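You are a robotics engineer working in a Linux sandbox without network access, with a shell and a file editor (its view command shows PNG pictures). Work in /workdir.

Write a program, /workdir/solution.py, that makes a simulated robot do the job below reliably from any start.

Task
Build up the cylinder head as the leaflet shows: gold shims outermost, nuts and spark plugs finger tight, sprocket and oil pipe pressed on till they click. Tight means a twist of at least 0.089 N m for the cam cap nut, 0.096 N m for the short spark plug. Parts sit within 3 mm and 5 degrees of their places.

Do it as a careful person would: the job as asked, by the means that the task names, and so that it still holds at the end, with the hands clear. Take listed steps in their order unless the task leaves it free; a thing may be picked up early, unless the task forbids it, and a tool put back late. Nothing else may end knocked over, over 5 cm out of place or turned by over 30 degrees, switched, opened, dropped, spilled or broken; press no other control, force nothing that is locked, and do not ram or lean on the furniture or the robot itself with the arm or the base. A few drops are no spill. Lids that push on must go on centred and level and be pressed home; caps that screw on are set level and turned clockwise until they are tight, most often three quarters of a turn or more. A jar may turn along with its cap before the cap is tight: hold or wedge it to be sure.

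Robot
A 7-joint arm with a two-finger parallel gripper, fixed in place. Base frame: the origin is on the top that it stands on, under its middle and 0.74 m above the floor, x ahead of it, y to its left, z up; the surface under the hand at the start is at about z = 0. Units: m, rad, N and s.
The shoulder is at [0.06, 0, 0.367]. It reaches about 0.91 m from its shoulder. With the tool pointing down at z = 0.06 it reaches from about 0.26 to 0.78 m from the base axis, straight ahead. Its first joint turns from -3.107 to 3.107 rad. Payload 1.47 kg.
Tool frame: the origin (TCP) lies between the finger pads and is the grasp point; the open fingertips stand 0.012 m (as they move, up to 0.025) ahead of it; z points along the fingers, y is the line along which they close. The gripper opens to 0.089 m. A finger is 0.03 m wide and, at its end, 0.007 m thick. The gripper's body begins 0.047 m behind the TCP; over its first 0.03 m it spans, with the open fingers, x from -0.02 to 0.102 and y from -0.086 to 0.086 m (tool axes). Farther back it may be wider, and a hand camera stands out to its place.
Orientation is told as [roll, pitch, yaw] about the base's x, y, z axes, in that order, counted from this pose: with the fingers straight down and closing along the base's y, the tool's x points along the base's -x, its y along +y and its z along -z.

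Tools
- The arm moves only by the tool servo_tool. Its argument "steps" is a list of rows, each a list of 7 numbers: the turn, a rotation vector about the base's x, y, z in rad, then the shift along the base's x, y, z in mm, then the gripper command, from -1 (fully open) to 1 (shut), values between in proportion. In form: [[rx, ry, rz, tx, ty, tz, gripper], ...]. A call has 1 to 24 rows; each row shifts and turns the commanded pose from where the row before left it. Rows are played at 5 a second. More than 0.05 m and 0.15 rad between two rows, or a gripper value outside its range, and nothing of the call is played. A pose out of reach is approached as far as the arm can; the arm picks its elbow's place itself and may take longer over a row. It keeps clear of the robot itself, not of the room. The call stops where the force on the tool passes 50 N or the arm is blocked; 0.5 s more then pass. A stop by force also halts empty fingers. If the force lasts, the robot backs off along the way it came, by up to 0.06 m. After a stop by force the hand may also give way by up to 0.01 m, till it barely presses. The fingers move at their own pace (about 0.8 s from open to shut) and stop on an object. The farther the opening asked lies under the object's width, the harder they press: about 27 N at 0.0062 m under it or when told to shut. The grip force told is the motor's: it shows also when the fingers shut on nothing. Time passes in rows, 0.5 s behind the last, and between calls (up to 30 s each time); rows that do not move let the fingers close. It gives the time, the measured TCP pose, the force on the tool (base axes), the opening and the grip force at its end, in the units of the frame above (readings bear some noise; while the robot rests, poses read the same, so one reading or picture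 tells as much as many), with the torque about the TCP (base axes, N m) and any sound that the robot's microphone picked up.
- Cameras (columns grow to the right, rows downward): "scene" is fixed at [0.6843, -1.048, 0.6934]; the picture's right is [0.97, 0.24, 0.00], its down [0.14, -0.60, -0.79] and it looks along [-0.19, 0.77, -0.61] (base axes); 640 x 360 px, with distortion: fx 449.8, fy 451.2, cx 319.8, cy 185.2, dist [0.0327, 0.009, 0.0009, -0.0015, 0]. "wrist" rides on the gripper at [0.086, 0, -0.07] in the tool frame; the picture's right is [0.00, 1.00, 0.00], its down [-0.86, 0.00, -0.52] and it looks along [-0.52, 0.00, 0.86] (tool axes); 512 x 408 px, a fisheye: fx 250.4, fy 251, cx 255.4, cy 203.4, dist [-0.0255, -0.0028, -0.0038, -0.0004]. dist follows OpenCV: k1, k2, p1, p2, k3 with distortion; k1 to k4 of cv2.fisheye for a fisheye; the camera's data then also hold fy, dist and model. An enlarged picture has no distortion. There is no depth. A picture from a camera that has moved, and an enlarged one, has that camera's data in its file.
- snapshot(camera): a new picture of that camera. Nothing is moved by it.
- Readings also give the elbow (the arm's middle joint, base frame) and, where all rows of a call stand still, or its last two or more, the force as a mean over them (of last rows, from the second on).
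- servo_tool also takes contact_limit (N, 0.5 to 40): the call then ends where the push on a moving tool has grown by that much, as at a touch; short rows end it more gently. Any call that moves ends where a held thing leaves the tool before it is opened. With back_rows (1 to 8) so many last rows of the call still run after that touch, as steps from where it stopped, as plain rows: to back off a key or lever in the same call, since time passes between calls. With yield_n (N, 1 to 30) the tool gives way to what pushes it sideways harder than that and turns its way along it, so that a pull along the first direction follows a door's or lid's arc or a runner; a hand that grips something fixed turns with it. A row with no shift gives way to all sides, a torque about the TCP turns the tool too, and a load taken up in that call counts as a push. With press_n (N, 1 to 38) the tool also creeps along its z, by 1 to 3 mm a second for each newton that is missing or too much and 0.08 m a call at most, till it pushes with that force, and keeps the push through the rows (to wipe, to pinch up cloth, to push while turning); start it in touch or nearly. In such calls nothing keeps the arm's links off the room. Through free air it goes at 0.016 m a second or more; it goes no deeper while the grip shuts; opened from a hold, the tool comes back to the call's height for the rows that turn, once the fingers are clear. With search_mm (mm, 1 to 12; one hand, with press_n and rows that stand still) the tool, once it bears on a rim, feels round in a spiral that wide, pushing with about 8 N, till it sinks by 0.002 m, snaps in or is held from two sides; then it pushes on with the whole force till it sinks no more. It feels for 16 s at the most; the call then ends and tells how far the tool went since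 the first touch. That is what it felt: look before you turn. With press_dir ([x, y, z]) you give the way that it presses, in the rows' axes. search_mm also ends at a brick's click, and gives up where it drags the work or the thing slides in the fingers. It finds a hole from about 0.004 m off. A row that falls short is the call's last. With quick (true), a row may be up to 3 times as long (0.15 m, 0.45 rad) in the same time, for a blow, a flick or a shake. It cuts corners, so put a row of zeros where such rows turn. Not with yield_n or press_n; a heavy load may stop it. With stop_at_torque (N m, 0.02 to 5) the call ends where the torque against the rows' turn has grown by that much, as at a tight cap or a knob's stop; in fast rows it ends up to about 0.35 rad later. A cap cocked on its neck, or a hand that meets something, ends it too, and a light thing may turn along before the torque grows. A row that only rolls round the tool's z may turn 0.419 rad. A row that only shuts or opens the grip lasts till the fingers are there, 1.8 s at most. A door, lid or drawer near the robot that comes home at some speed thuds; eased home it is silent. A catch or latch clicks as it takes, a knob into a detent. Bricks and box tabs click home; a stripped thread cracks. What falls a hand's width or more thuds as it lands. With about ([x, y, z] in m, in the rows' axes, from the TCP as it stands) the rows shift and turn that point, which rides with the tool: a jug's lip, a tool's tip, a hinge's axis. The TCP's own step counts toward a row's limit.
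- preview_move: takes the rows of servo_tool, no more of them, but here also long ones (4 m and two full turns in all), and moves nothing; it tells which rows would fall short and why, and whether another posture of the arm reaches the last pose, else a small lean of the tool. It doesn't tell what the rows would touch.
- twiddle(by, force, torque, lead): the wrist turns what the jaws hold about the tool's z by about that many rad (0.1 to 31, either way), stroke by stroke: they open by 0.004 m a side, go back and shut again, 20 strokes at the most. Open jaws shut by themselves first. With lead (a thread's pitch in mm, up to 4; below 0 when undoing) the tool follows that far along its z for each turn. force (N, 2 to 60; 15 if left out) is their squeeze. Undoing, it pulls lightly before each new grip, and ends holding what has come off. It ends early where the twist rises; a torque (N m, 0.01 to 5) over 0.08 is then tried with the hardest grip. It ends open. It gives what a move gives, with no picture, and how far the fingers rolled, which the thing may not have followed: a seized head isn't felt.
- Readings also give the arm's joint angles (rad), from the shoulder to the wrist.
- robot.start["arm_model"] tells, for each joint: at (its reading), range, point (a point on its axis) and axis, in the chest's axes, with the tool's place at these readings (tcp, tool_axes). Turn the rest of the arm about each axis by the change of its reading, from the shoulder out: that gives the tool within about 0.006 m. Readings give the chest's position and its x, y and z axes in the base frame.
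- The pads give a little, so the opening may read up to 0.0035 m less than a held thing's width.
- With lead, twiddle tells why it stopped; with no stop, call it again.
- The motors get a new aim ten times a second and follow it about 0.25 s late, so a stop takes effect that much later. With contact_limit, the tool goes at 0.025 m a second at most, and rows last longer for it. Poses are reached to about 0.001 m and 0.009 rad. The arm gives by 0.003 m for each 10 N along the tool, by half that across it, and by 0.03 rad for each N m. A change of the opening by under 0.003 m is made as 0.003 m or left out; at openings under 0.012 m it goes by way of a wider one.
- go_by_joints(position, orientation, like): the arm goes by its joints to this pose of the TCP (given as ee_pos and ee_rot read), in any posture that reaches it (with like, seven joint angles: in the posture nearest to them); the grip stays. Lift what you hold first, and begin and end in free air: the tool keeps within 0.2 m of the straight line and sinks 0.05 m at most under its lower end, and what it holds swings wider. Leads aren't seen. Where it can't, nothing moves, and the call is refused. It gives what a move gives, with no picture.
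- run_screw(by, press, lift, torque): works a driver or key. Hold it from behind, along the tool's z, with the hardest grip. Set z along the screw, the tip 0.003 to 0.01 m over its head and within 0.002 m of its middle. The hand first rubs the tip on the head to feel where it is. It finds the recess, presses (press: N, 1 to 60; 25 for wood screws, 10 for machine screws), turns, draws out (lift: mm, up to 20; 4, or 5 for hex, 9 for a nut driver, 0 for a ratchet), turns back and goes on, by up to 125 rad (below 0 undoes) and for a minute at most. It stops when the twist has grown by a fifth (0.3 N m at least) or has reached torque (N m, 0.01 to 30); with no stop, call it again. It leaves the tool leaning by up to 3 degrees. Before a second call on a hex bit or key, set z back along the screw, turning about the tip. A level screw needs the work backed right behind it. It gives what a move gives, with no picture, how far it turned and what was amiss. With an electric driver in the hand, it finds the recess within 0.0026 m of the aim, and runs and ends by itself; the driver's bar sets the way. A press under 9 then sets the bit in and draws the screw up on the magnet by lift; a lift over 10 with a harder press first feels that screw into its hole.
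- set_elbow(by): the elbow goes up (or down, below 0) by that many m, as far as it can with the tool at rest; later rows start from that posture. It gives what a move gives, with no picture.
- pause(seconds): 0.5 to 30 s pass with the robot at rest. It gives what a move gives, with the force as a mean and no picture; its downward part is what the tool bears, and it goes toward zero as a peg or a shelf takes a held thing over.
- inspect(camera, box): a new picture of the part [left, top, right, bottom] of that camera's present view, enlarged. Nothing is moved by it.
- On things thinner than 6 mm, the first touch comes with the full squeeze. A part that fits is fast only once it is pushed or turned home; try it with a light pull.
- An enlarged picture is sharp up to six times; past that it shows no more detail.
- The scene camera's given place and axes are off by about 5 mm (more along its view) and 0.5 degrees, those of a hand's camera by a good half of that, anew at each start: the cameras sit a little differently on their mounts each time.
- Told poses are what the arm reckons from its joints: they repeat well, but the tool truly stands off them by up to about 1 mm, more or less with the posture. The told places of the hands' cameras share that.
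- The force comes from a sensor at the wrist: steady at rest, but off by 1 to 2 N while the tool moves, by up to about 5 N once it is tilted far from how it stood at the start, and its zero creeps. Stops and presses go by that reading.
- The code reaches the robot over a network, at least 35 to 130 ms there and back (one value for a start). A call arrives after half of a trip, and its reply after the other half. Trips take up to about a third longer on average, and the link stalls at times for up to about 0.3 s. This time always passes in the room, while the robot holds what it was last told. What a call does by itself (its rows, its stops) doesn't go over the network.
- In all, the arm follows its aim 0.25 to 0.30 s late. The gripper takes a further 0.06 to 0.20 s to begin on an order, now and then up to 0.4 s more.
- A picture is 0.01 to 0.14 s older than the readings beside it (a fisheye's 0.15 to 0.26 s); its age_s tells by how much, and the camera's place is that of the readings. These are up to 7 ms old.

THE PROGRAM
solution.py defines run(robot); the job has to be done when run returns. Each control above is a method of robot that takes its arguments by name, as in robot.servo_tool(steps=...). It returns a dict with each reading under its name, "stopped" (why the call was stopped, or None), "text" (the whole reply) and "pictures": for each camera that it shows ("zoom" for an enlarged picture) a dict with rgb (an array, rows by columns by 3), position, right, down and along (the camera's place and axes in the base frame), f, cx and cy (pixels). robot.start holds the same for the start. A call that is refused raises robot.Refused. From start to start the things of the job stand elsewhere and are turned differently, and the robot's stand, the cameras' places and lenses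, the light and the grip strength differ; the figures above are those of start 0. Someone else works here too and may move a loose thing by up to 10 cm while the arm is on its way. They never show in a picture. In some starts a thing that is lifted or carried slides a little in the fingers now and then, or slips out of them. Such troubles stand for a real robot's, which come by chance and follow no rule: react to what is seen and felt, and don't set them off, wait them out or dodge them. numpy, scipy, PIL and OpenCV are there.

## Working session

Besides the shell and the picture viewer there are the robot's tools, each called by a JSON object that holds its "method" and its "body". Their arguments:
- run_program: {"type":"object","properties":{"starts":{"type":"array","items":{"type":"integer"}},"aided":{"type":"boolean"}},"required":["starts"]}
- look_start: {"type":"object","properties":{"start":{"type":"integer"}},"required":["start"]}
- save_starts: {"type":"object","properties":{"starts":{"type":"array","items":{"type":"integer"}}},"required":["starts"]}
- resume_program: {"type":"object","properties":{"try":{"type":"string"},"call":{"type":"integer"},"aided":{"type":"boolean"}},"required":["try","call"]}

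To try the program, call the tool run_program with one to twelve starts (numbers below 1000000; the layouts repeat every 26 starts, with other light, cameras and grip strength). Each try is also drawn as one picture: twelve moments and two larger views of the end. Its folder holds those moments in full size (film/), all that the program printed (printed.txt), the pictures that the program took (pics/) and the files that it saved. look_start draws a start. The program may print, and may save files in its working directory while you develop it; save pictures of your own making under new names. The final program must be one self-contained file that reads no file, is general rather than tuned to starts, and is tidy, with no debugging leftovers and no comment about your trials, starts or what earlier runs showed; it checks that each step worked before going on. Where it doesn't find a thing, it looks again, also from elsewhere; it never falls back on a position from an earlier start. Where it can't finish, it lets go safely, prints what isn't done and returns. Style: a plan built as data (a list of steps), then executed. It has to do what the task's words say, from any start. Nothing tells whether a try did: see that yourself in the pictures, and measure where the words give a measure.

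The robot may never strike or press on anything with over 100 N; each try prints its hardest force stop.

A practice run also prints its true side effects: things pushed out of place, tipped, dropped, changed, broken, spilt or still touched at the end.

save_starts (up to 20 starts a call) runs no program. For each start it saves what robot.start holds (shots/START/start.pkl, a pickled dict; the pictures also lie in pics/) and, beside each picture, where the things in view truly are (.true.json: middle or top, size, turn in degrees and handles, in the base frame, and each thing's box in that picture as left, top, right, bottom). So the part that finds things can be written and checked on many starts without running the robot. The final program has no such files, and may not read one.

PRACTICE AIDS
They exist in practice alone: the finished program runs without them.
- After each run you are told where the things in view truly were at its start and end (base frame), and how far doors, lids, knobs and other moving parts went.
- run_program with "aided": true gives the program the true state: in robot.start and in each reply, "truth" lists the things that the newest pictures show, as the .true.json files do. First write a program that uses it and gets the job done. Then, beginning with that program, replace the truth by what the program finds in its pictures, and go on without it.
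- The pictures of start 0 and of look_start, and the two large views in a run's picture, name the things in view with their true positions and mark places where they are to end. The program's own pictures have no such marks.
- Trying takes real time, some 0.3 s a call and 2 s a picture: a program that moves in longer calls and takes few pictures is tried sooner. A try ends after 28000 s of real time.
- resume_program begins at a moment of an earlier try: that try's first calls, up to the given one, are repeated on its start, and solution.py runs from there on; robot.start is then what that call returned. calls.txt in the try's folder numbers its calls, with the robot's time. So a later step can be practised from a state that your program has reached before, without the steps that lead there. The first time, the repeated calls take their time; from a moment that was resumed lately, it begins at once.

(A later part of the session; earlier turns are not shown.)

```bash
cd /workdir; cat src/55_scout.py
```

```text
# ---------------------------------------------------------------- looking around

SEARCH_AREA = (-400, 400), (TABLE_EDGE + 2, 230)
STATIONS = [(0, -90), (160, -90), (320, -90), (320, 135), (160, 135), (0, 135), (-160, 135), (-320, 135), (-320, -90), (-160, -90)]
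PLAIN, DOUBTFUL, ABSENT = 0.06, -0.04, -0.3     # evidence for a part, as a share of its girth
SEEN, CLEARLY_SEEN, HEAD_SEEN = 0.45, 0.62, 0.22    # matches at which a thing counts as being where it is expected
HOME = 2.5      # the gap at which a part counts as seated


class Scout:
    """Finds the kit and keeps the bench's picture of it up to date."""

    def __init__(self, bench):
        self.bench, self.hand = bench, bench.hand
        self.mistaken = []      # parts that were not there when looked at from near

    def find_head(self):
        bench, hand = self.bench, self.hand
        hand.line(shift(z=max(0, 345 - hand.aim[2, 3])) @ hand.aim)
        for bench.head in board_guesses(View(hand.robot.start["pictures"]["scene"])):
            middle = apply(bench.head, (0, -20, DECK))
            hand.by_joints(hand.arm.solve(bench.viewpoint(middle, 400)))
            views = [hand.picture(middle, 160)]
            fit = find_head(views[0], bench.head)
            if fit.match > 0.55:
                bench.head = levelled(fit.pose)
                views += [bench.look(apply(bench.head, (0, -20, DECK)), 125, 240, *way) for way in ((1.7, -0.3), (-1.7, 0.1))]
                hand.mounting, bench.head = calibrate(views, bench.head)
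                return
        raise DeadEnd("the cylinder head was not found")

    def find_head_again(self):
        bench = self.bench
        fit = find_head(bench.look(apply(bench.head, (0, -20, DECK)), 170, 380), bench.head)
        if fit.match > SEEN and distance(fit.pose, bench.head) > 2.5:
            bench.move_head(levelled(fit.pose))

    def survey(self, side=0.0):
        """Looks over the whole bench for the parts that are missing."""
        bench, views, wide = self.bench, [], []
        for u, v in STATIONS:
            views.append(bench.look(apply(bench.head, (u, v, BOARD_TOP)), 165, 355, side))
            if bench.leaflet is None and v > 0 and abs(u) < 200:
                wide.append(self.hand.picture(apply(bench.head, (u, 270, BOARD_TOP)), 260))
        if wide:
            bench.leaflet = find_leaflet(wide, bench.head)
            bench.parts = [Part(kind, bench.head @ kind.homes[0], looks=1) for kind in KINDS.values() if len(kind.homes) == 1]
            for T in bench.head @ SHIMS[0].homes:
                shares = [tint_of(kind, T, views) for kind in SHIMS]
                if max(shares) > 0.3:
                    bench.parts.append(Part(SHIMS[np.argmax(shares)], T, looks=1))
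        self.take_stock(views, *SEARCH_AREA, DOUBTFUL)

    def search_near(self, place):
        """Looks for missing parts as far around the place as a thing may be moved."""
        u, v, _ = apply(inv(self.bench.head), place)
        views = [self.bench.look(apply(self.bench.head, (u, v, BOARD_TOP)), 175, 355, side) for side in (-0.7, 0.7)]
        self.take_stock(views, (u - 150, u + 150), (max(v - 150, TABLE_EDGE + 2), v + 150), PLAIN)

    def take_stock(self, views, x, y, least):
        bench = self.bench

        def convinces(kind, fit):
            centre = apply(fit.pose, kind.shape.centre)
            mistakes = sum(part.kind is kind and np.linalg.norm(part.centre - centre) < 10 for part in self.mistaken)
            return fit.evidence > (least + 0.12 * mistakes ** 2) * kind.shape.girth

        self.forget_missing(views)
        wanted = {kind: kind.count - sum(part.kind is kind for part in bench.parts) for kind in KINDS.values() if kind.rests}
        for kind, fit in find_parts({kind: n for kind, n in wanted.items() if n}, views, bench.head, bench.bodies(), x, y, convinces):
            bench.parts.append(Part(kind, fit.pose))

    def forget_missing(self, views):
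        """Drops the loose parts that the pictures show not to be where they were."""
        bench = self.bench
        loose = [part for part in bench.parts if part.kind.rests and not part.fitted and part is not bench.held]
        for view in views:
            view.explain(bench.bodies(loose), bench.head)
        for part in loose:
            shape, near = part.kind.shape, showing(views, part.centre, 25)
            fit = refine(shape, part.pose, near, slack=(2, 2, 0.3, 0.01, 0.01, 0.05), screens=bench.bodies([part]))
            if fit.evidence < ABSENT * shape.girth:
                bench.parts.remove(part)

    def loose_part(self, kind):
        """A part of that kind that has been seen from near: one that gave no trouble, and stands upright if any does."""
        bench = self.bench
        for side in (1.5, -1.5, 0.7, None):
            while loose := [part for part in bench.parts if part.kind is kind and not part.fitted]:
                part = min(loose, key=lambda part: part.troubles - 0.9 * abs(part.pose[2, 2]))
                if part.looks or self.verify(part):
                    return part
            for part in [Part(kind, bench.head @ T) for T in kind.homes]:
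                if all(np.linalg.norm(other.centre - part.centre) > 12 for other in bench.parts) and self.examine(part):
                    bench.parts.append(part)
                    return part
            if side:
                self.survey(side)
        raise DeadEnd(f"no {kind.name} was found")

    def lose(self, part):
        self.bench.parts.remove(part)
        self.search_near(part.centre)

    def trace_dropped(self, part, step):
        """Finds a part that fell out of the fingers: on its seat, near where it fell, or anywhere."""
        bench = self.bench
        if np.linalg.norm((part.centre - step.pose_at(bench.head, 0)[:3, 3])[:2]) < 15:
            step.part, part.fitted, part.pose = part, True, step.pose_at(bench.head, step.engage)
            self.gauge(step)
            return
        step.part = None
        self.lose(part)
        if sum(other.kind is part.kind for other in bench.parts) < part.kind.count:
            self.survey()

    def verify(self, part):
        """Examines a loose part, and looks for it round about if it is not there."""
        there = self.examine(part)
        if not there:
            self.mistaken.append(part)
            self.lose(part)
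        return there

    def examine(self, part):
        """Sees from two sides how a loose part lies. Tells whether it is there."""
        bench, kind, before = self.bench, part.kind, part.centre
        radius, others = kind.shape.radius + 25, bench.bodies([part])

        def merit(fits):
            return sum(fit.evidence for fit in fits) - 0.3 * kind.shape.girth * (not is_stable(kind, fits[0].pose, bench.head, others))

        views = [bench.look(before, radius, 160 + radius, *way) for way in ((-0.8, -0.5), (0.8, -0.2))]
        for view in views:
            view.explain(others, bench.head)
        fits = [refine(kind.shape, part.pose, views, (4, 3, 2, 1.2, 0.8), (3, 3, 0.3, 0.01, 0.01, 0.05), screens=others)]
        fits += identify(kind, before, views, bench.head, others, reach=10, tries=9)
        fit, edges = max(((fit, edge_support(kind.shape, fit.pose, views, others)) for fit in fits), key=merit)
        if fit.evidence < PLAIN * kind.shape.girth and edges.match < CLEARLY_SEEN or kind.tint and tint_of(kind, fit.pose, views) < 0.1:
            return False
        turned = kind.twin is not None and fit.pose[:3, 2] @ part.pose[:3, 2] < -0.5
        part.pose = fit.pose @ kind.twin if turned else fit.pose
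        if kind.hollow:
            self.tell_ends(part, views)
        part.looks = 1 + part.looks * (np.linalg.norm(part.centre - before) < 3)
        return True

    def tell_ends(self, part, views):
        bench, others = self.bench, self.bench.bodies([part])
        vote = right_way_round(part.kind, part.pose, views, others)
        along = wrap(heading_of(part.pose[:, 2]) - bench.arm.outward(part.centre))
        for side, slant in itertools.product([wrap(2 * along) / 2], (-0.7, 0.6)):
            if abs(vote) < 25:
                vote += right_way_round(part.kind, part.pose, [bench.look(part.centre, 30, 180, side, slant)], others)
        if vote < 0:
            part.pose = part.pose @ part.kind.twin

    def track(self, part):
        """Corrects the pose of the part under the hand. Tells whether it is still there, as far as can be seen."""
        shape = part.kind.shape
        view = self.hand.picture(part.centre, shape.radius + 15)
        fit = refine(shape, part.pose, [view], slack=(3, 3, 0.2, 0.01, 0.01, 0.03), screens=self.bench.bodies([part]))
        if fit.length < 2.5 * shape.radius:
            return True
        if fit.match < SEEN or part.kind.tint and tint_of(part.kind, fit.pose, [view]) < 0.05:
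            return False
        part.pose = fit.pose
        return True

    def sight_grip(self):
        """Sees how the part sits in the fingers while it still lies where it was. Tells whether it was seen there."""
        bench, kind = self.bench, self.bench.held.kind
        view = self.hand.picture(apply(self.hand.tool @ bench.in_hand, kind.shape.centre), kind.shape.radius + 10)
        T, slack = view.tool @ bench.in_hand, (1.5, 1.5, 0.2, 0.01 + kind.sway, 0.01, 0.01)
        fit = refine(kind.shape, T, [view], (2, 1.2, 0.8), slack, levelled(T)[:3, :3], bench.bodies())
        if fit.match > SEEN:
            bench.in_hand = inv(view.tool) @ fit.pose
        return fit.match > SEEN

    def sight_slip(self, view):
        """Sees whether the held part has slid or swung between the pads."""
        bench, shape, sway, axes = self.bench, self.bench.held.kind.shape, self.bench.held.kind.sway, view.tool[:3, :3]
        T, screens, pinch = view.tool @ bench.in_hand, bench.bodies(), apply(view.tool, (0, 0, 18))
        firm = refine(shape, T, [view], (1.2, 0.8), (0.15, 0.15 + 10 * sway, 0.15, 0.002 + sway / 2, 0.002, 0.002), axes, screens)
        starts = [pose(-drop * retreat_of(view.tool)) @ turned_about(firm.pose, pinch, swing * axes[:, 1])
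                  for drop, swing in ((0, 0), (3, 0), (7, 0), (0, 0.12), (0, -0.12), (0, 0.25), (0, -0.25))]
        slid = max((refine(shape, S, [view], slack=(1, 0.3, 3, 0.004, 0.15, 0.004), axes=axes, screens=screens) for S in starts),
                   key=lambda fit: fit.evidence)
        moved = np.linalg.norm(apply(slid.pose, shape.corners) - apply(T, shape.corners), axis=1).max()
        marked = moved > 2.5 or np.linalg.norm(rotvec_between(T, slid.pose)) > 0.09
        bench.in_hand = inv(view.tool) @ (slid if marked and slid.match > max(firm.match + 0.12, SEEN) else firm).pose

    def sight_head(self, view):
        """The head frame as this picture shows it."""
        bench = self.bench
        screens = [(part.kind.shape, part.pose) for part in bench.parts if part.fitted and part is not bench.held]
        screens += [(bench.held.kind.shape, view.tool @ bench.in_hand)] if bench.held else []
        return refine(HEAD, bench.head, [view], (4, 3, 2, 1.2, 0.8), (3, 3, 0.3, 0.002, 0.002, 0.005), screens=screens)

    def sight_seat(self, step):
        """The head frame and the held part's pose, both from one picture."""
        bench, shape = self.bench, step.kind.shape
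        view = self.hand.picture(apply(step.pose_at(bench.head, step.engage), shape.centre), max(65, shape.radius + 20))
        self.sight_slip(view)
        fit = self.sight_head(view)
        if fit.match < HEAD_SEEN:
            raise Setback("the head is not where it was")
        if distance(fit.pose, bench.head) > 2.5:
            bench.move_head(levelled(fit.pose))
        return fit.pose, view.tool @ bench.in_hand

    def gauge(self, step):
        """Sees how far the part that was let go is from its seat."""
        bench, part, shape = self.bench, step.part, step.kind.shape
        radius, others, views = max(50, shape.radius + 15), bench.bodies([part]), []
        gaps = np.linspace(0, max(step.gap_of(bench.head, part.pose)[0], step.thread, 3), 3)
        axes = step.axes(bench.head)
        for way in (None, (1.3, -0.5), (-1.3, -0.5)):
            view = bench.look(part.centre, radius, 150 + radius, *way) if way else self.hand.picture(part.centre, radius)
            head = self.sight_head(view)
            if head.match > HEAD_SEEN:
                view.camera = bench.head @ inv(head.pose) @ view.camera
            views.append(view)
            starts = [step.pose_at(bench.head, gap) @ rot_z(roll) for gap in gaps for roll in headings(60 if step.thread else 1, 20)]
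            fit = max((refine(shape, T, views, (2, 1.2, 0.8), (0.3, 0.3, 3, 0.01, 0.01, 0.01), axes, others) for T in starts),
                      key=lambda fit: fit.evidence)
            if not step.guided:
                beside = slide(shape, step.pose_at(bench.head, 1), views, 14)[1]
                beside = refine(shape, beside, views, slack=(3, 3, 1, 0.05, 0.05, 0.05), screens=others)
                fit = beside if beside.match > fit.match + 0.12 else fit
            seen = fit.match > SEEN and not (part.kind.tint and tint_of(part.kind, fit.pose, views) < 0.05)
            if seen and step.has_reached(bench.head, fit.pose, HOME + step.thread * (not step.fast)):
                break
        if not seen:
            step.part, step.fast = None, False
            self.lose(part)
            raise Setback("it is not on its seat")
        part.pose = fit.pose
```

```bash
cd /workdir; cat src/60_grasp.py
```

```text
# ---------------------------------------------------------------- choosing how to take a part and where to put it

HOVER = 40.0
LEAN_RANGE, LEAST_HANDY_LEAN = np.radians((-52, 63)), np.radians(-36)
# Room beside each pad, distance of the hand from other things, and the dislike of having no more than that.
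ROOMS = ((2.0, -4.0, 3.0), (2.5, 0.3, 1.0), (4.0, 1.2, 0.25), (5.0, 3.0, 0.0))
SET_DOWN_COST, AWKWARD = 1.2, 2.5


@dataclass(eq=False)
class Hold:
    tool: np.ndarray    # in the part's frame
    width: float
    cost: float = 0.0
    skew: float = 0.0   # how much wider than that the part is until the pads have turned it square

    def boxes(self, gap):
        return hand_boxes(self.width, self.width + self.skew + 2 * gap)

    @property
    def axial(self):
        return abs(self.tool[2, 2]) > 0.997 and np.hypot(*apply(self.tool, (0, 0, 20))[:2]) < 2.2


@dataclass
class Stance:
    tool: np.ndarray
    opening: float
    cost: float
    way: np.ndarray     # from there to where the hand hovers before and after


@dataclass
class Move:
    hold: Hold
    pick: Stance
    put: Stance
    in_hand: np.ndarray     # the part in the tool frame
    to_seat: bool = False

    @property
    def cost(self):
        return self.hold.cost + self.pick.cost + self.put.cost


@lru_cache
def holds_of(kind):
    """Every way of pinching the part in which nothing but the pads touches it."""
    holds = []
    for point, closing, width, dislike in kind.pinches:
        frame = pose(point) @ turn(align(EY, closing) if closing[1] > -1 else PI * EZ)
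        boxes = hand_boxes(width + 1.5, width + 1.5)
        for swing, aside, bite in itertools.product(headings(360, 10), (0, -6, 6, -11, 11), kind.bites):
            tool = frame @ rot_y(swing) @ shift(-aside, 0, bite - finger_reach(width))
            if not touches(boxes, apply(inv(tool), kind.shape.skin), 0 * HAND_MARGINS):
                holds.append(Hold(tool, width, dislike + 0.003 * aside ** 2 + 0.02 * (max(kind.bites) - bite)))
    return holds


def retreat_of(tool):
    """The way out of a pinch: as nearly upward as the pads allow."""
    return unit(EZ - tool[2, 1] * tool[:3, 1])


def comes_free(part, way, cloud):
    """Whether the part, taken out that way and then upward, gets past what hangs over it."""
    shape = part.kind.shape
    roof = cloud[cloud[:, 2] > apply(part.pose, shape.corners)[:, 2].max() + 1]
    roof = roof[np.linalg.norm((roof - part.centre)[:, :2], axis=1) < shape.radius + np.linalg.norm(way[:2])]
    path = [s * way for s in (0.3, 0.6, 1)] + [way + z * EZ for z in (12, 24, 36, 48)]
    return not any((shape.distance(apply(inv(part.pose), roof - offset)) < 0).any() for offset in path)


def settled(kind, T, head):
    """How a part that is let go at that pose comes to lie."""
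    up = T[:3, :3] @ kind.ups[np.argmax(kind.ups @ T[2, :3])]
    weight = apply(T, kind.shape.balance)
    return shift(*weight[:2], ground(apply(inv(head), weight))) @ resting(kind.shape, turn(align(up, EZ)) @ pose(rotation=T[:3, :3]))


class Planner:
    def __init__(self, bench):
        self.bench, self.arm = bench, bench.arm
        self.shunned = []   # tool poses at which something went wrong

    def ranked(self, tools, extra=0.0):
        """The tool poses that the arm may well reach, the handiest first: (cost, pose)."""
        x, y, z, place = np.moveaxis(tools[:, :3], -1, 0)
        lean, bank = np.arctan2(x[:, 2], -z[:, 2]), np.arcsin(y[:, 2].clip(-1, 1))
        wrist = (place - 200 * z - self.arm.shoulder)[:, :2]
        side = np.abs(wrap(heading_of(y.T) + PI / 2 - heading_of(wrist.T)))
        stretch = self.arm.stretch(tools)
        cost = extra + lean ** 2 * np.where(lean < 0, 1.6, 0.8) + 5 * bank ** 2 + 0.04 * side ** 2
        cost += 2 * (side - 2.6).clip(0) + 6 * (stretch - 0.92).clip(0) + (lean < LEAST_HANDY_LEAN)
        for T in self.shunned:
            cost += 0.8 * np.exp(-(((tools - T)[:, :3] / (0.5, 0.5, 0.5, 15)) ** 2).sum((1, 2)))
        valid = ((LEAN_RANGE[0] < lean) & (lean < LEAN_RANGE[1]) & (np.abs(bank) < 0.7) & (side < 3.0)
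                 & (stretch < FULL_STRETCH) & (np.linalg.norm(wrist, axis=1) > NEAREST_WRIST))
        return [(cost[k], tools[k]) for k in np.argsort(cost) if valid[k]]

    def room(self, tool, hold, cloud, way=None, way_in=np.zeros(3)):
        """The best stance at the pose that the hand can get to and leave that way (else upward), and get to from `way_in`."""
        stance, way = None, HOVER * retreat_of(tool) if way is None else way
        path = [s * way for s in (0, 0.3, 0.6, 1)] + [way + 40 * EZ] + [way_in, way_in / 2] * int(way_in.any())
        for gap, margin, dislike in ROOMS:
            boxes = hold.boxes(gap)
            if not all(self.bench.is_clear(pose(offset) @ tool, boxes, cloud, margin, min(margin, 0.3)) for offset in path):
                break
            stance = Stance(tool, hold.width + hold.skew + 2 * gap, dislike, way)
        return stance

    def room_to_take(self, part, tool, hold, cloud):
        """The best stance for lifting the part; a hand that leans far may instead draw it back from under something."""
        stances = [self.room(tool, hold, cloud)]
        if tool[2, 2] > -0.8 and (stances[0] is None or stances[0].cost > 1 or not comes_free(part, stances[0].way, cloud)):
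            back = np.cross(tool[:3, 1], retreat_of(tool))
            drawn = self.room(tool, hold, cloud, -55 * back * np.sign(back @ tool[:3, 2]) + 6 * retreat_of(tool))
            stances.append(drawn and replace(drawn, cost=drawn.cost + 0.8))
        return min((stance for stance in stances if stance and comes_free(part, stance.way, cloud)), key=lambda s: s.cost, default=None)

    def best_stance(self, ranked, part, hold, cloud, limit, taking=False, way_in=np.zeros(3), dislike=lambda T: 0):
        best, screens = None, [(shape, inv(T)) for shape, T in self.bench.bodies([part]) if shape.radius > 100]
        for cost, tool in ranked:
            if cost >= limit:
                break
            stance = self.room_to_take(part, tool, hold, cloud) if taking else self.room(tool, hold, cloud, way_in=way_in)
            if stance:
                hover = pose(stance.way) @ tool
                points, eye = apply(tool @ inv(hold.tool), part.kind.shape.core[:8]), apply(hover, CAMERA[:3, 3])
                hidden = np.any([shape.hides(apply(S, points), apply(S, eye)) for shape, S in screens], axis=0)
                stance.cost += cost + 1.2 * hidden.mean() * (not way_in.any())
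                stance.cost += stance.cost < limit and dislike(tool @ inv(hold.tool))
                if stance.cost < limit and all(self.bench.posture(T, cloud) is not None for T in (tool, hover, pose(way_in) @ tool)):
                    best, limit = stance, stance.cost
        return best

    def choose(self, part, holds, puts_for, limit=np.inf, **terms):
        """The cheapest move; `puts_for` ranks the tool poses at which a hold may put the part."""
        cloud, options, best = self.bench.obstacles([part]), [], None
        for hold in holds:
            picks = self.ranked(part.pose @ part.kind.symmetries @ hold.tool)
            puts = picks and puts_for(hold)
            if puts:
                options.append((hold.cost + picks[0][0] + puts[0][0], hold, picks, puts))
        for least, hold, picks, puts in sorted(options, key=lambda option: option[0]):
            if least >= limit:
                break
            pick = self.best_stance(picks, part, hold, cloud, limit - hold.cost - puts[0][0], taking=True)
            put = pick and self.best_stance(puts, part, hold, cloud, limit - hold.cost - pick.cost, **terms)
            if put:
                best = Move(hold, pick, put, inv(pick.tool) @ part.pose)
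                limit = best.cost
        return best

    def move_for(self, part, step):
        """Straight to the seat where that is handy, else first to a better place or attitude on the bench."""
        direct = self.to_seat(part, step)
        if direct and (part.fitted or len(part.kind.homes) == 1 or direct.cost < AWKWARD + part.troubles):
            return direct
        return self.move_aside(part, step, direct)

    def move_aside(self, part, step, rival=None):
        move = self.to_bench(part, step, holds_of(part.kind), rival) or rival
        if move is None or move.pick.cost > AWKWARD:
            move = self.to_bench(part, step, self.odd_holds(part), move) or move
        return move

    def odd_holds(self, part):
        """Shallow and skewed pinches, for a part that lies where the plain ones can't get it."""
        kind, holds, rng = part.kind, [], np.random.default_rng(part.troubles)
        skin, cloud = apply(part.pose, kind.shape.skin), self.bench.obstacles([part])
        for _ in range(20000):
            point, closing, width, dislike = kind.pinches[rng.integers(len(kind.pinches))]
            frame = part.pose @ rng.choice(kind.symmetries) @ pose(point)
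            closing = frame[:3, :3] @ closing
            skew, lean, aside, bite = rng.uniform((-0.7, LEAST_HANDY_LEAN, -13, 2.5), (0.7, 0.9, 13, 6))
            heading = heading_of(closing) + rng.choice((-PI / 2, PI / 2)) + skew * abs(skew) / 0.7
            tool = pose(frame[:3, 3]) @ downward(heading, lean) @ shift(-aside, 0, bite - finger_reach(width))
            if abs(closing[2]) < 0.4 and self.ranked(tool[None]):
                x, y, z = apply(inv(tool), skin).T
                span = 2 * np.abs(y[(np.abs(x) < 16) & (z < finger_reach(width) + 1)]).max(initial=width / 2)
                hold = Hold(inv(part.pose) @ tool, width, dislike + 0.003 * aside ** 2 + 0.2 * (6 - bite) + 2 * skew ** 2, span - width)
                if span < 80 and self.room_to_take(part, tool, hold, cloud):
                    holds.append(hold)
            if len(holds) == 200:
                break
        return holds

    def to_seat(self, part, step, limit=np.inf):
        bench, holds = self.bench, holds_of(part.kind)
        if step.thread and (part.fitted or not step.stands):
            cloud, home = bench.obstacles([part]), step.pose_at(bench.head, 0)
            holds = [hold for hold in holds if hold.axial and all(
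                bench.is_clear(T, hold.boxes(4), cloud, -1, 0) for T in home @ rolls(12) @ hold.tool)]
        seats = step.pose_at(bench.head, step.thread + step.play - 1.5) @ rolls(ROUND if step.thread else step.kind.spins)
        move = self.choose(part, holds, lambda hold: self.ranked(seats @ hold.tool), limit, way_in=step.out(bench.head) * step.standoff)
        return move and replace(move, to_seat=True)

    def to_press(self, part):
        """The stance in which the shut fingertips bear on the top of a fitted part."""
        hold = Hold(shift(z=part.kind.shape.corners[:, 2].max() + finger_reach(0)) @ INVERTED, 0)
        return self.best_stance(self.ranked(part.pose @ rolls(4) @ hold.tool), part, hold, self.bench.obstacles([part]), np.inf)

    def to_bench(self, part, step, holds, rival):
        """A move, cheaper than the rival, that sets the part down on a free spot, as nearly in its final attitude as may be."""
        if not part.kind.rests:
            return None
        spots, top, cloud, known = self.free_spots(part), step.seat[2, :3], self.bench.obstacles([part]), {}

        def dislike(T):
            T = settled(part.kind, T, self.bench.head)
            key = tuple(np.r_[apply(T, part.kind.shape.balance) / 20, 5 * T[:3, :3] @ top].round())
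            if key not in known:
                known[key] = 0 if abs(T[2, :3] @ top) > 0.5 else self.cost_of_lying(part, T, step, cloud)
            return known[key]

        limit = rival.cost if rival else np.inf
        return self.choose(part, holds, lambda hold: self.bench_puts(part, hold, spots, top), limit, dislike=dislike)

    def cost_of_lying(self, part, T, step, cloud):
        """How hard it is to go on with a part that is left lying at that pose: it must be stood up, or go straight to its seat."""
        top = step.seat[2, :3]
        if (part.kind.ups @ top).max() < 0.5:
            before, part.pose = part.pose, T
            onward, part.pose = self.to_seat(part, step, AWKWARD - 0.3), before
            return 0 if onward else AWKWARD
        probe = pose(apply(T, part.kind.shape.centre) + 3 * EZ) @ downward(heading_of(T[:3, :3] @ top), -0.5) @ shift(z=-25)
        handy = self.ranked(probe[None])
        is_open = handy and handy[0][0] < 0.8 and self.room(probe, Hold(probe, 30), cloud)
        return 0 if is_open and self.bench.posture(probe, cloud) is not None else np.inf

    def put_away(self, part, hold, step):
        """Where a part that is in the hand may be set down; None for one that is better put back."""
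        puts = [] if len(part.kind.homes) == 1 else self.bench_puts(part, hold, self.free_spots(part), step.seat[2, :3])
        return self.best_stance(puts, part, hold, self.bench.obstacles([part]), np.inf)

    def bench_puts(self, part, hold, spots, top):
        """Ranked tool poses that set the part down. It may be let go leaning by less than would topple it."""
        kind, found = part.kind, []
        frames = np.array([pose(spot) @ roll for spot in spots for roll in rolls(ROUND)]).reshape(-1, 4, 4)
        turns, corners = np.arccos((kind.ups @ top).clip(-1, 1)), corners_of(hold.boxes(4))
        for (x, y, z), still_to_turn in zip(kind.ups @ hold.tool[:3, :3], turns - turns.min()):
            lean = np.arctan2(x, -z)
            for left in np.radians((0, 10, 20, 28)) if abs(y) < 0.05 else ():
                tool = downward(0, lean - np.sign(lean) * left)
                tool = pose(resting(kind.shape, tool @ inv(hold.tool))[:3, 3] - (tool @ inv(hold.tool))[:3, 3]) @ tool
                if left <= abs(lean) and (apply(tool, corners)[:, 2] > np.repeat(HAND_MARGINS, 8) + 1).all():
                    found += self.ranked(frames @ tool, 3 * left ** 2 + 4 * still_to_turn + SET_DOWN_COST)
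        return sorted(found, key=lambda put: put[0])

    def free_spots(self, part):
        """A few places with room all round, well within reach and near the part."""
        bench = self.bench
        local = grid((-420, 421), (-100, 230), 0, 15).reshape(-1, 3)
        local[:, 2] = ground(local)
        around = box((-1, 1), (-1, 1), (0,)) * (part.kind.shape.radius + 12)
        local = local[(ground(local[:, None] + around) == local[:, 2:]).all(1) & (OVERHANG.distance(local) > 15)]
        places, cloud = apply(bench.head, local), bench.obstacles([part])
        room = cKDTree(cloud[cloud[:, 2] > BOARD_TOP + 1, :2]).query(places[:, :2])[0] - part.kind.shape.radius
        reach = np.linalg.norm((places - self.arm.shoulder)[:, :2], axis=1)
        cost = (np.linalg.norm(places - part.centre, axis=1) / 400 / max(part.troubles, 1) + (60 - room).clip(0) / 20 + (130 - room).clip(0) / 200
                + (np.abs(reach - 500) - 120).clip(0) / 50 + (local[:, 2] == 0) * (0.4 + (-40 - local[:, 1]).clip(0) / 50))
        spots = []
        for k in np.argsort(cost):
            if room[k] > 20 and len(spots) < 6 and all(np.linalg.norm(places[k] - spot) > 50 + 25 * len(spots) for spot in spots):
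                spots.append(places[k])
        return spots
```

```bash
cd /workdir; ls runs | tail -12; ls runs/028_start17 runs/028_start17/ov | tail -30; tail -60 runs/028_start17/log.txt | cut -c1-220; cat dev/trace.py; cat dev/devlog.py | head -80
```

```text
025_start13
025_start14
025_start25
025_start7
026_start13
027_start13
028_start16
028_start17
028_start19
028_start21
029_start16
030_start17
057_track.jpg
058_grip.jpg
059_seat.jpg
060_seat.jpg
061_gauge.jpg
062_track.jpg
063_grip.jpg
064_seat.jpg
065_seat.jpg
066_seat.jpg
067_seat.jpg
068_gauge.jpg
069_track.jpg
070_grip.jpg
071_seat.jpg
072_seat.jpg
073_gauge.jpg
074_track.jpg
075_grip.jpg
076_seat.jpg
077_seat.jpg
078_gauge.jpg
079_track.jpg
080_grip.jpg
081_seat.jpg
082_seat.jpg
083_gauge.jpg
084_track.jpg
085_examine.jpg
086_examine.jpg
 349.6   seat 0.86/0.89 slid (-1.0,-0.1,1.1) dhand(0.0,-0.0,0.0) (0.0,-0.0,-0.0) head 0.69 (-0.2,0.8,0.2) off (0.3,-0.6,4.6)  TRUE-est(1.6,-0.6,0.3) t1
 352.7    said ['stopped in row 5: TOUCH'] at (-22.7,0.5,112.2) F (-0.2,-0.6,0.0) w22.4
 352.7   push True gap 1.3 aside 0.2 F (-0.2,-0.6,0.0)
 355.0   gauge views 1 best 0.95 head 0.73 gap 1.2 aside 0.1  TRUE-est(0.5,0.9,-1.2) t0
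 355.0 PLAN blue shim at (22, 0) (-164.0,-26.4,25.0)z1.00 seat c0.3 w22 0/0 o32 > 0/0 o30 at (22.0,0.0,114.1) 4s
 362.8   track True 0.99 len75 moved (-0.7,0.0,0.0)  TRUE-est(1.2,0.2,-0.0) t0
 367.4   grip w22.4 0.94 dhand(-0.6,0.9,-0.0) (0.0,-0.2,0.0)  TRUE-est(1.3,-1.0,-0.1) t1
 372.0   seat 0.83/0.86 slid (-1.0,-0.1,1.1) dhand(-0.0,-0.0,-0.0) (-0.0,-0.0,-0.0) head 0.79 (-0.4,0.6,0.0) off (0.4,-0.8,14.6)  TRUE-est(1.6,-0.1,0.3) t0
 373.4   seat 0.76/0.92 slid (-0.4,-0.1,0.4) dhand(0.0,-0.0,-0.0) (-0.0,-0.0,0.0) head 0.81 (-0.5,0.8,0.1) off (-0.4,-0.6,4.6)  TRUE-est(1.5,-0.6,0.3) t0
 376.4    said ['stopped in row 5: TOUCH'] at (22.0,0.7,112.1) F (-0.6,-0.3,0.2) w22.4
 376.4   push True gap 1.3 aside 0.9 F (-0.6,-0.3,0.2)
 378.6   gauge views 1 best 0.90 head 0.79 gap 1.6 aside 0.0  TRUE-est(1.5,0.9,-1.6) t0
 378.6 PLAN gold shim at (78, 0) (-211.0,-26.4,25.0)z1.00 seat c0.5 w22 0/0 o32 > 0/0 o30 at (78.0,-0.0,114.1) 4s
 387.7   track True 0.99 len75 moved (-0.9,-0.3,0.0)  TRUE-est(1.4,0.6,-0.0) t0
 392.3   grip w22.4 0.96 dhand(-0.4,0.8,-0.0) (0.0,-0.1,0.0)  TRUE-est(1.5,-0.5,-0.0) t1
 400.6   seat 0.94/0.94 slid (-0.5,-0.0,0.5) dhand(-0.0,-0.0,-0.0) (0.0,-0.0,-0.0) head 0.66 (0.8,-0.3,0.2) off (-0.6,1.1,15.0)  TRUE-est(0.0,1.2,0.0) t1
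 402.0   seat 0.86/0.95 slid (1.3,0.0,-1.3) dhand(0.0,-0.0,-0.0) (0.0,-0.0,-0.0) head 0.61 (0.9,-0.4,0.2) off (0.0,0.1,4.5)  TRUE-est(-0.6,1.2,0.4) t1
 405.1    said ['stopped in row 5: TOUCH'] at (79.6,0.4,112.2) F (-0.4,-0.3,0.1) w22.4
 405.1   push True gap 1.3 aside 0.1 F (-0.4,-0.3,0.1)
 407.2   gauge views 1 best 0.96 head 0.63 gap 1.4 aside 0.0  TRUE-est(0.5,0.9,-1.4) t0
 407.2 PLAN camshaft at (0, 0) (19.0,131.6,75.1)z0.00 seat c0.0 w17 0/0 o27 > 0/0 o27 at (0.0,0.0,121.7) 0s
 417.1   track True 0.65 len1108 moved (-0.5,-0.0,-0.1)  TRUE-est(1.0,0.3,-0.0) t90
 424.0 PRINT camshaft at (0, 0): the fingers did not get it
 429.2 examine camshaft None (18.5,131.6,75.0)z-0.00 moved (0.0,0.0,0.0) ev 380 310 357 es 450/0.66  TRUE-est(1.0,0.3,-0.0) t90
Traceback (most recent call last):
  File "solution.py", line 2272, in run
    try: _run0(robot)
         ~~~~~^^^^^^^
  File "solution.py", line 2115, in run
    fitter.carry_out(step, plan[k + 1:])
    ~~~~~~~~~~~~~~~~^^^^^^^^^^^^^^^^^^^^
  File "solution.py", line 1868, in carry_out
    if not self.persist(step, self.work_on, self.is_done):
           ~~~~~~~~~~~~^^^^^^^^^^^^^^^^^^^^^^^^^^^^^^^^^^
  File "solution.py", line 1856, in persist
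    work(step)
    ~~~~^^^^^^
  File "solution.py", line 1883, in work_on
    part = step.part or self.scout.loose_part(step.kind)
                        ~~~~~~~~~~~~~~~~~~~~~^^^^^^^^^^^
  File "solution.py", line 1413, in loose_part
    if part.looks or self.verify(part):
                     ~~~~~~~~~~~^^^^^^
  File "solution.py", line 1441, in verify
    there = self.examine(part)
  File "solution.py", line 2180, in w
    try: r=orig(s,*a,**k); return r
           ~~~~^^^^^^^^^^
  File "solution.py", line 1460, in examine
    fit, edges = max(((fit, edge_support(kind.shape, fit.pose, views, others)) for fit in fits), key=merit)
                 ~~~^^^^^^^^^^^^^^^^^^^^^^^^^^^^^^^^^^^^^^^^^^^^^^^^^^^^^^^^^^^^^^^^^^^^^^^^^^^^^^^^^^^^^^^
  File "solution.py", line 1453, in merit
    return sum(fit.evidence for fit in fits) - 0.3 * kind.shape.girth * (not is_stable(kind, fits[0].pose, bench.head, others))
                                                                             ~~~~~~~~~^^^^^^^^^^^^^^^^^^^^^^^^^^^^^^^^^^^^^^^^
  File "solution.py", line 1081, in is_stable
    return ((kind.ups @ T[2, :3]).max() > 0.9994 or np.ptp(ground(apply(inv(head), points))) > 0
             ~~~~~~~~~^~~~~~~~~~
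ValueError: matmul: Input operand 1 has a mismatch in its core dimension 0, with gufunc signature (n?,k),(k,m?)->(n?,m?) (size 3 is different from 0)

 429.2 END real 638s

# ---- development tracing (not part of the final program)
import os as _os, functools as _ft, traceback as _tb
_S=dict(f=None,fits=[],views=[],n=0,t=0.0,truth=[],depth=0,calls=0)
QUICK=globals().get('QUICK',False)
def _H(): return inv(_S['f'].bench.head) if _S['f'] else np.eye(4)
def _p(v): return '('+','.join('%.1f'%x for x in v)+')'
def _at(part): return _p(apply(_H(),part.centre))+'z%.2f'%part.pose[2,2]
def _lean(T): return '%d/%d'%(np.degrees(np.arctan2(T[2,0],-T[2,2])),np.degrees(np.arcsin(T[2,1].clip(-1,1))))
def L(*a): log('%6.1f'%_S['t'],*a)
def _true(part,T=None):
    c=apply(part.pose if T is None else T,part.kind.shape.centre); key=part.kind.name.split()[-1]
    ts=[t for t in _S['truth'] or [] if t['name'].split()[-1]==key]
    if not ts: return ''
    t=min(ts,key=lambda t:np.linalg.norm(np.array(t['centre'])*1000-c))
    return ' TRUE-est%s t%s'%(_p(_H()[:3,:3]@(np.array(t['centre'])*1000-c)),t['tilt'])
_read0=Hand.read
def _read(s,r):
    _read0(s,r); _S['t']=r.get('t',0)
    with open('joints.txt','a') as f: f.write('%.1f %s %s %s\n'%(_S['t'],_p(s.tool[:3,3]),' '.join('%.2f'%q for q in s.joints),r.get('elbow')))
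    said=_said(s.text) if _S['f'] else []
    if said: L('   said',said,'at',_p(apply(_H(),s.tool[:3,3])),'F',_p(_H()[:3,:3]@s.force),'w%.1f'%s.opening)
Hand.read=_read
_refine0=refine
def refine(*a,**k):
    f=_refine0(*a,**k); _S['fits'].append((a[0],f)); return f
_es0=edge_support
def edge_support(*a,**k):
    f=_es0(*a,**k); _S.setdefault('es',[]).append(f); return f
_pic0=Hand.picture
def _pic(s,p,r):
    v=_pic0(s,p,r); _S['views'].append(v); _S['n']+=1; v.n=_S['n']; b=_S['f'].bench
    with open('state.pkl','ab') as f: _pickle.dump(dict(n=v.n,told=v.told,focal=v.focal,middle=v.middle,mounting=s.mounting,opening=s.opening,head=b.head,leaflet=b.leaflet,joints=s.joints,tool=s.tool,truth=_S['truth'],
        parts=[(q.kind.name,q.pose,q.fitted,q.looks) for q in b.parts],held=b.parts.index(b.held) if b.held else None,in_hand=b.in_hand),f)
    return v
Hand.picture=_pic
def _draw(label,extra=()):
    b=_S['f'].bench; _os.makedirs('ov',exist_ok=True)
    for v in _S['views']:
        im=(255*(v.rgb[:,:,::-1]/255.)**.8).astype(np.uint8)
        items=list(extra)+([(b.held.kind.shape,v.tool@b.in_hand)] if b.held else [])
        for k,(shape,T) in enumerate(items):
            for q in outline(shape,T,v,[it for it in items if it[0] is not shape])[1]: cv2.circle(im,tuple(np.round(q*8).astype(int)),7,(255,0,255) if shape is HEAD else (0,0,255),-1,cv2.LINE_AA,3)
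        cv2.putText(im,'%d %s'%(v.n,label),(4,16),0,.55,(0,255,255),1,cv2.LINE_AA)
        cv2.imwrite('ov/%03d_%s.jpg'%(v.n,label.split()[0]),im,[1,80])
    _S['views']=[]
def _wrap(cls,name):
    def deco(after):
        orig=getattr(cls,name)
        def w(s,*a,**k):
            i=len(_S['fits']); b=_S['f'].bench; pre=dict(in_hand=b.in_hand,pose=a[0].pose if a and isinstance(a[0],Part) else None,t=_time.time()); r=None
            try: r=orig(s,*a,**k); return r
            finally:
                try: after(s,r,[f for f in _S['fits'][i:]],pre,*a,**k)
                except Exception: log(_tb.format_exc())
        setattr(cls,name,w); return after
    return deco
def _m(fits,head=False): return '/'.join('%.2f'%f.match for sh,f in fits if (sh is HEAD)==head)
def _dh(b,pre):
    c=b.held.kind.shape.centre
    return 'dhand%s %s'%(_p(apply(b.in_hand,c)-apply(pre['in_hand'],c)),_p(np.degrees(rotvec_between(pre['in_hand'],b.in_hand))))
@_wrap(Scout,'find_head')
def _(s,r,fits,pre): L('head',_p(s.bench.head[:3,3]),'%.1f'%np.degrees(heading_of(s.bench.head[:,0])),_m(fits,True)); _S['views']=[]
@_wrap(Scout,'take_stock')
def _(s,r,fits,pre,*a):
    L('stock',' '.join(p.kind.name[:4]+'(%d,%d,%d z%.1f)'%(*apply(_H(),p.centre),p.pose[2,2]) for p in s.bench.parts if not p.fitted and not p.looks),'shims',[p.kind.name[0] for p in s.bench.parts if p.kind in SHIMS],'%.0fs'%(_time.time()-pre['t']))
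    _draw('stock',[(p.kind.shape,p.pose) for p in s.bench.parts])
@_wrap(Scout,'examine')
def _(s,r,fits,pre,part):
    L('examine',part.kind.name,r,_at(part),'moved',_p(part.centre-apply(pre['pose'],part.kind.shape.centre)),'ev',' '.join('%.0f'%f.evidence for sh,f in fits[:6]),'es',' '.join('%.0f/%.2f'%(f.evidence,f.match) for f in _S.pop('es',[])[:6]),_true(part)); _draw('examine',[(part.kind.shape,part.pose)])
@_wrap(Scout,'track')
def _(s,r,fits,pre,part):
    L('  track',r,_m(fits),'len%.0f'%fits[0][1].length,'moved',_p(_H()[:3,:3]@(apply(fits[0][1].pose,part.kind.shape.centre)-apply(pre['pose'],part.kind.shape.centre))),_true(part)); _draw('track',[(part.kind.shape,fits[0][1].pose)])
@_wrap(Scout,'sight_grip')
def _(s,r,fits,pre):
    b=s.bench; L('  grip w%.1f'%s.hand.opening,_m(fits),_dh(b,pre),_true(b.held,s.hand.tool@b.in_hand)); _draw('grip')
@_wrap(Scout,'sight_seat')
def _(s,r,fits,pre,step):
    b=s.bench; h=fits[-1][1].pose; T=s.hand.tool@b.in_hand if r is None else r[1]; own=[f for f in fits if f[0] is not HEAD]
    slid=max(own[1:],key=lambda f:f[1].evidence)[1]; c=step.kind.shape.centre
    L('  seat %.2f/%.2f'%(own[0][1].match,slid.match),'slid',_p(s.hand.tool[:3,:3].T@(apply(slid.pose,c)-apply(own[0][1].pose,c))),_dh(b,pre),'head',_m(fits,True),_p(apply(_H(),h[:3,3])),'off',_p(apply(inv(h),apply(T,c))-apply(step.seat,c)),_true(b.held,T)); _draw('seat',[(HEAD,h)])
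@_wrap(Scout,'gauge')
def _(s,r,fits,pre,step):
    own=[f for sh,f in fits if sh is step.kind.shape]
    L('  gauge views',len(_S['views']),'best %.2f'%max(f.match for f in own),'head',_m(fits,True),*(('gap %.1f aside %.1f'%step.gap_of(s.bench.head,step.part.pose),_true(step.part)) if step.part else ('LOST',))); _draw('gauge',[(HEAD,s.bench.head)]+([(step.kind.shape,step.part.pose)] if step.part else []))
@_wrap(Planner,'move_aside')
def _(s,m,fits,pre,part,step,rival=None):
    if rival is None and m: L('ASIDE',step,_at(part),'c%.1f w%d'%(m.cost,m.hold.width),_lean(m.pick.tool),'to',_p(apply(_H(),m.put.tool[:3,3])))
@_wrap(Planner,'move_for')
def _(s,m,fits,pre,part,step):
    L('PLAN',step,_at(part),'NONE' if m is None else '%s c%.1f w%d %s o%d > %s o%d at %s'%('seat' if m.to_seat else 'DOWN',m.cost,m.hold.width,_lean(m.pick.tool),m.pick.opening,_lean(m.put.tool),m.put.opening,_p(apply(_H(),m.put.tool[:3,3]))),'%.0fs'%(_time.time()-pre['t']))
@_wrap(Fitter,'push_in')
def _(s,r,fits,pre,step,head): L('  push',r,'gap %.1f aside %.1f'%step.gap_of(head,s.hand.tool@s.bench.in_hand),'F',_p(_H()[:3,:3]@s.hand.force))
@_wrap(Fitter,'click')
def _(s,r,fits,pre,step): L('  click',r,'tool',_p(apply(_H(),s.hand.tool[:3,3])))
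@_wrap(Fitter,'set_down')
def _(s,r,fits,pre,st,goal): L('  set down',_m(fits)); _draw('down')
def _q(q): return ' '.join('%.2f'%x for x in q)
_st0=Bench.unwind
def _st(s):
    q=s.hand.joints; t=_S['t']; L('  unwind',_q(q)); _st0(s); L('  unwound',_q(s.hand.joints),'%.1fs'%(_S['t']-t))
Bench.unwind=_st
_pl0=Bench.play
def _pl(s,legs):
    q=q0=s.hand.joints
    for k,leg in enumerate(legs or ()):
        if k: q=s.arm.raised(q)
        for T in leg: q=s.arm.servoed(q,T)
    try: _pl0(s,legs)
    finally:
        room=s.arm_room(s.hand.joints,s.obstacles())
        if np.abs(q-s.hand.joints).max()>0.3 or len(legs or ())>1 or room<20: L('  route',[len(l) for l in legs or ()],_q(q0),'pred',_q(q),'is',_q(s.hand.joints),'room %.0f'%room)
Bench.play=_pl
_fm0=Scout.forget_missing
def _fm(s,views):
    i=len(_S['fits']); n=len(s.bench.parts); _fm0(s,views)
    L('  verify',' '.join('%.2f'%(f.evidence/sh.girth) for sh,f in _S['fits'][i:] if f.length),'dropped',n-len(s.bench.parts))
Scout.forget_missing=_fm
if QUICK:
    def _screw(s,step):
        s.hand.twiddle(2.2,TIGHT,LEAD); return True
    Fitter.screw=_screw
    _done0=Fitter.is_done; _g0=Scout.gauge
    Fitter.is_done=lambda s,step: bool(step.fast and step.part) if step.thread else _done0(s,step)
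    def _g(s,step):
        fast=step.fast; step.fast=step.fast and not step.thread; _g0(s,step); step.fast=fast
    Scout.gauge=_g
_print0=print
def print(*a): L('PRINT',*a); _print0(str(a[0])[:60]) if str(a[0]).startswith(('Not done','Stopped','The cyl')) else 0
_init0=Fitter.__init__
class _Robot:
    def __init__(s,r): s._r=r
    def __getattr__(s,k):
        x=getattr(s._r,k)
        if k not in('inspect',): return x
        def f(**kw):
            r=x(**kw); _S['truth']=r.get('truth'); return r
        return f
def _init(s,robot): _init0(s,_Robot(robot)); _S['f']=s
Fitter.__init__=_init
_run0=run
def run(robot):
    log(_os.getcwd())
    try: _run0(robot)
    except Exception: log(_tb.format_exc()); _print0('DEV CRASH')
    finally: L('END real %.0fs'%(_time.time()-_T0))

# ---- development logging (not part of the final program)
import pickle as _pickle, time as _time, json as _json
np.set_printoptions(precision=1,suppress=True,linewidth=200)
_LOG=open('log.txt','w'); _T0=_time.time()
def log(*a): _LOG.write(' '.join(map(str,a))+'\n'); _LOG.flush()
_SKIP=('t','ee_pos','ee_rot','contact_force','ft_torque','opening','joint angles','elbow','chest position','chest axes',"joints allow a turn about the tool's z of",'gripper_force','mean force','stops so far','hardest press of base, trunk or arm so far')
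def _said(text): return [l.replace("the force on the tool changed by as much as was asked; the commanded pose now lies on the row's line, as far along as the tool got","TOUCH")[:170] for l in text.split('\n') if l.split(':')[0] not in _SKIP and l.strip()]
```

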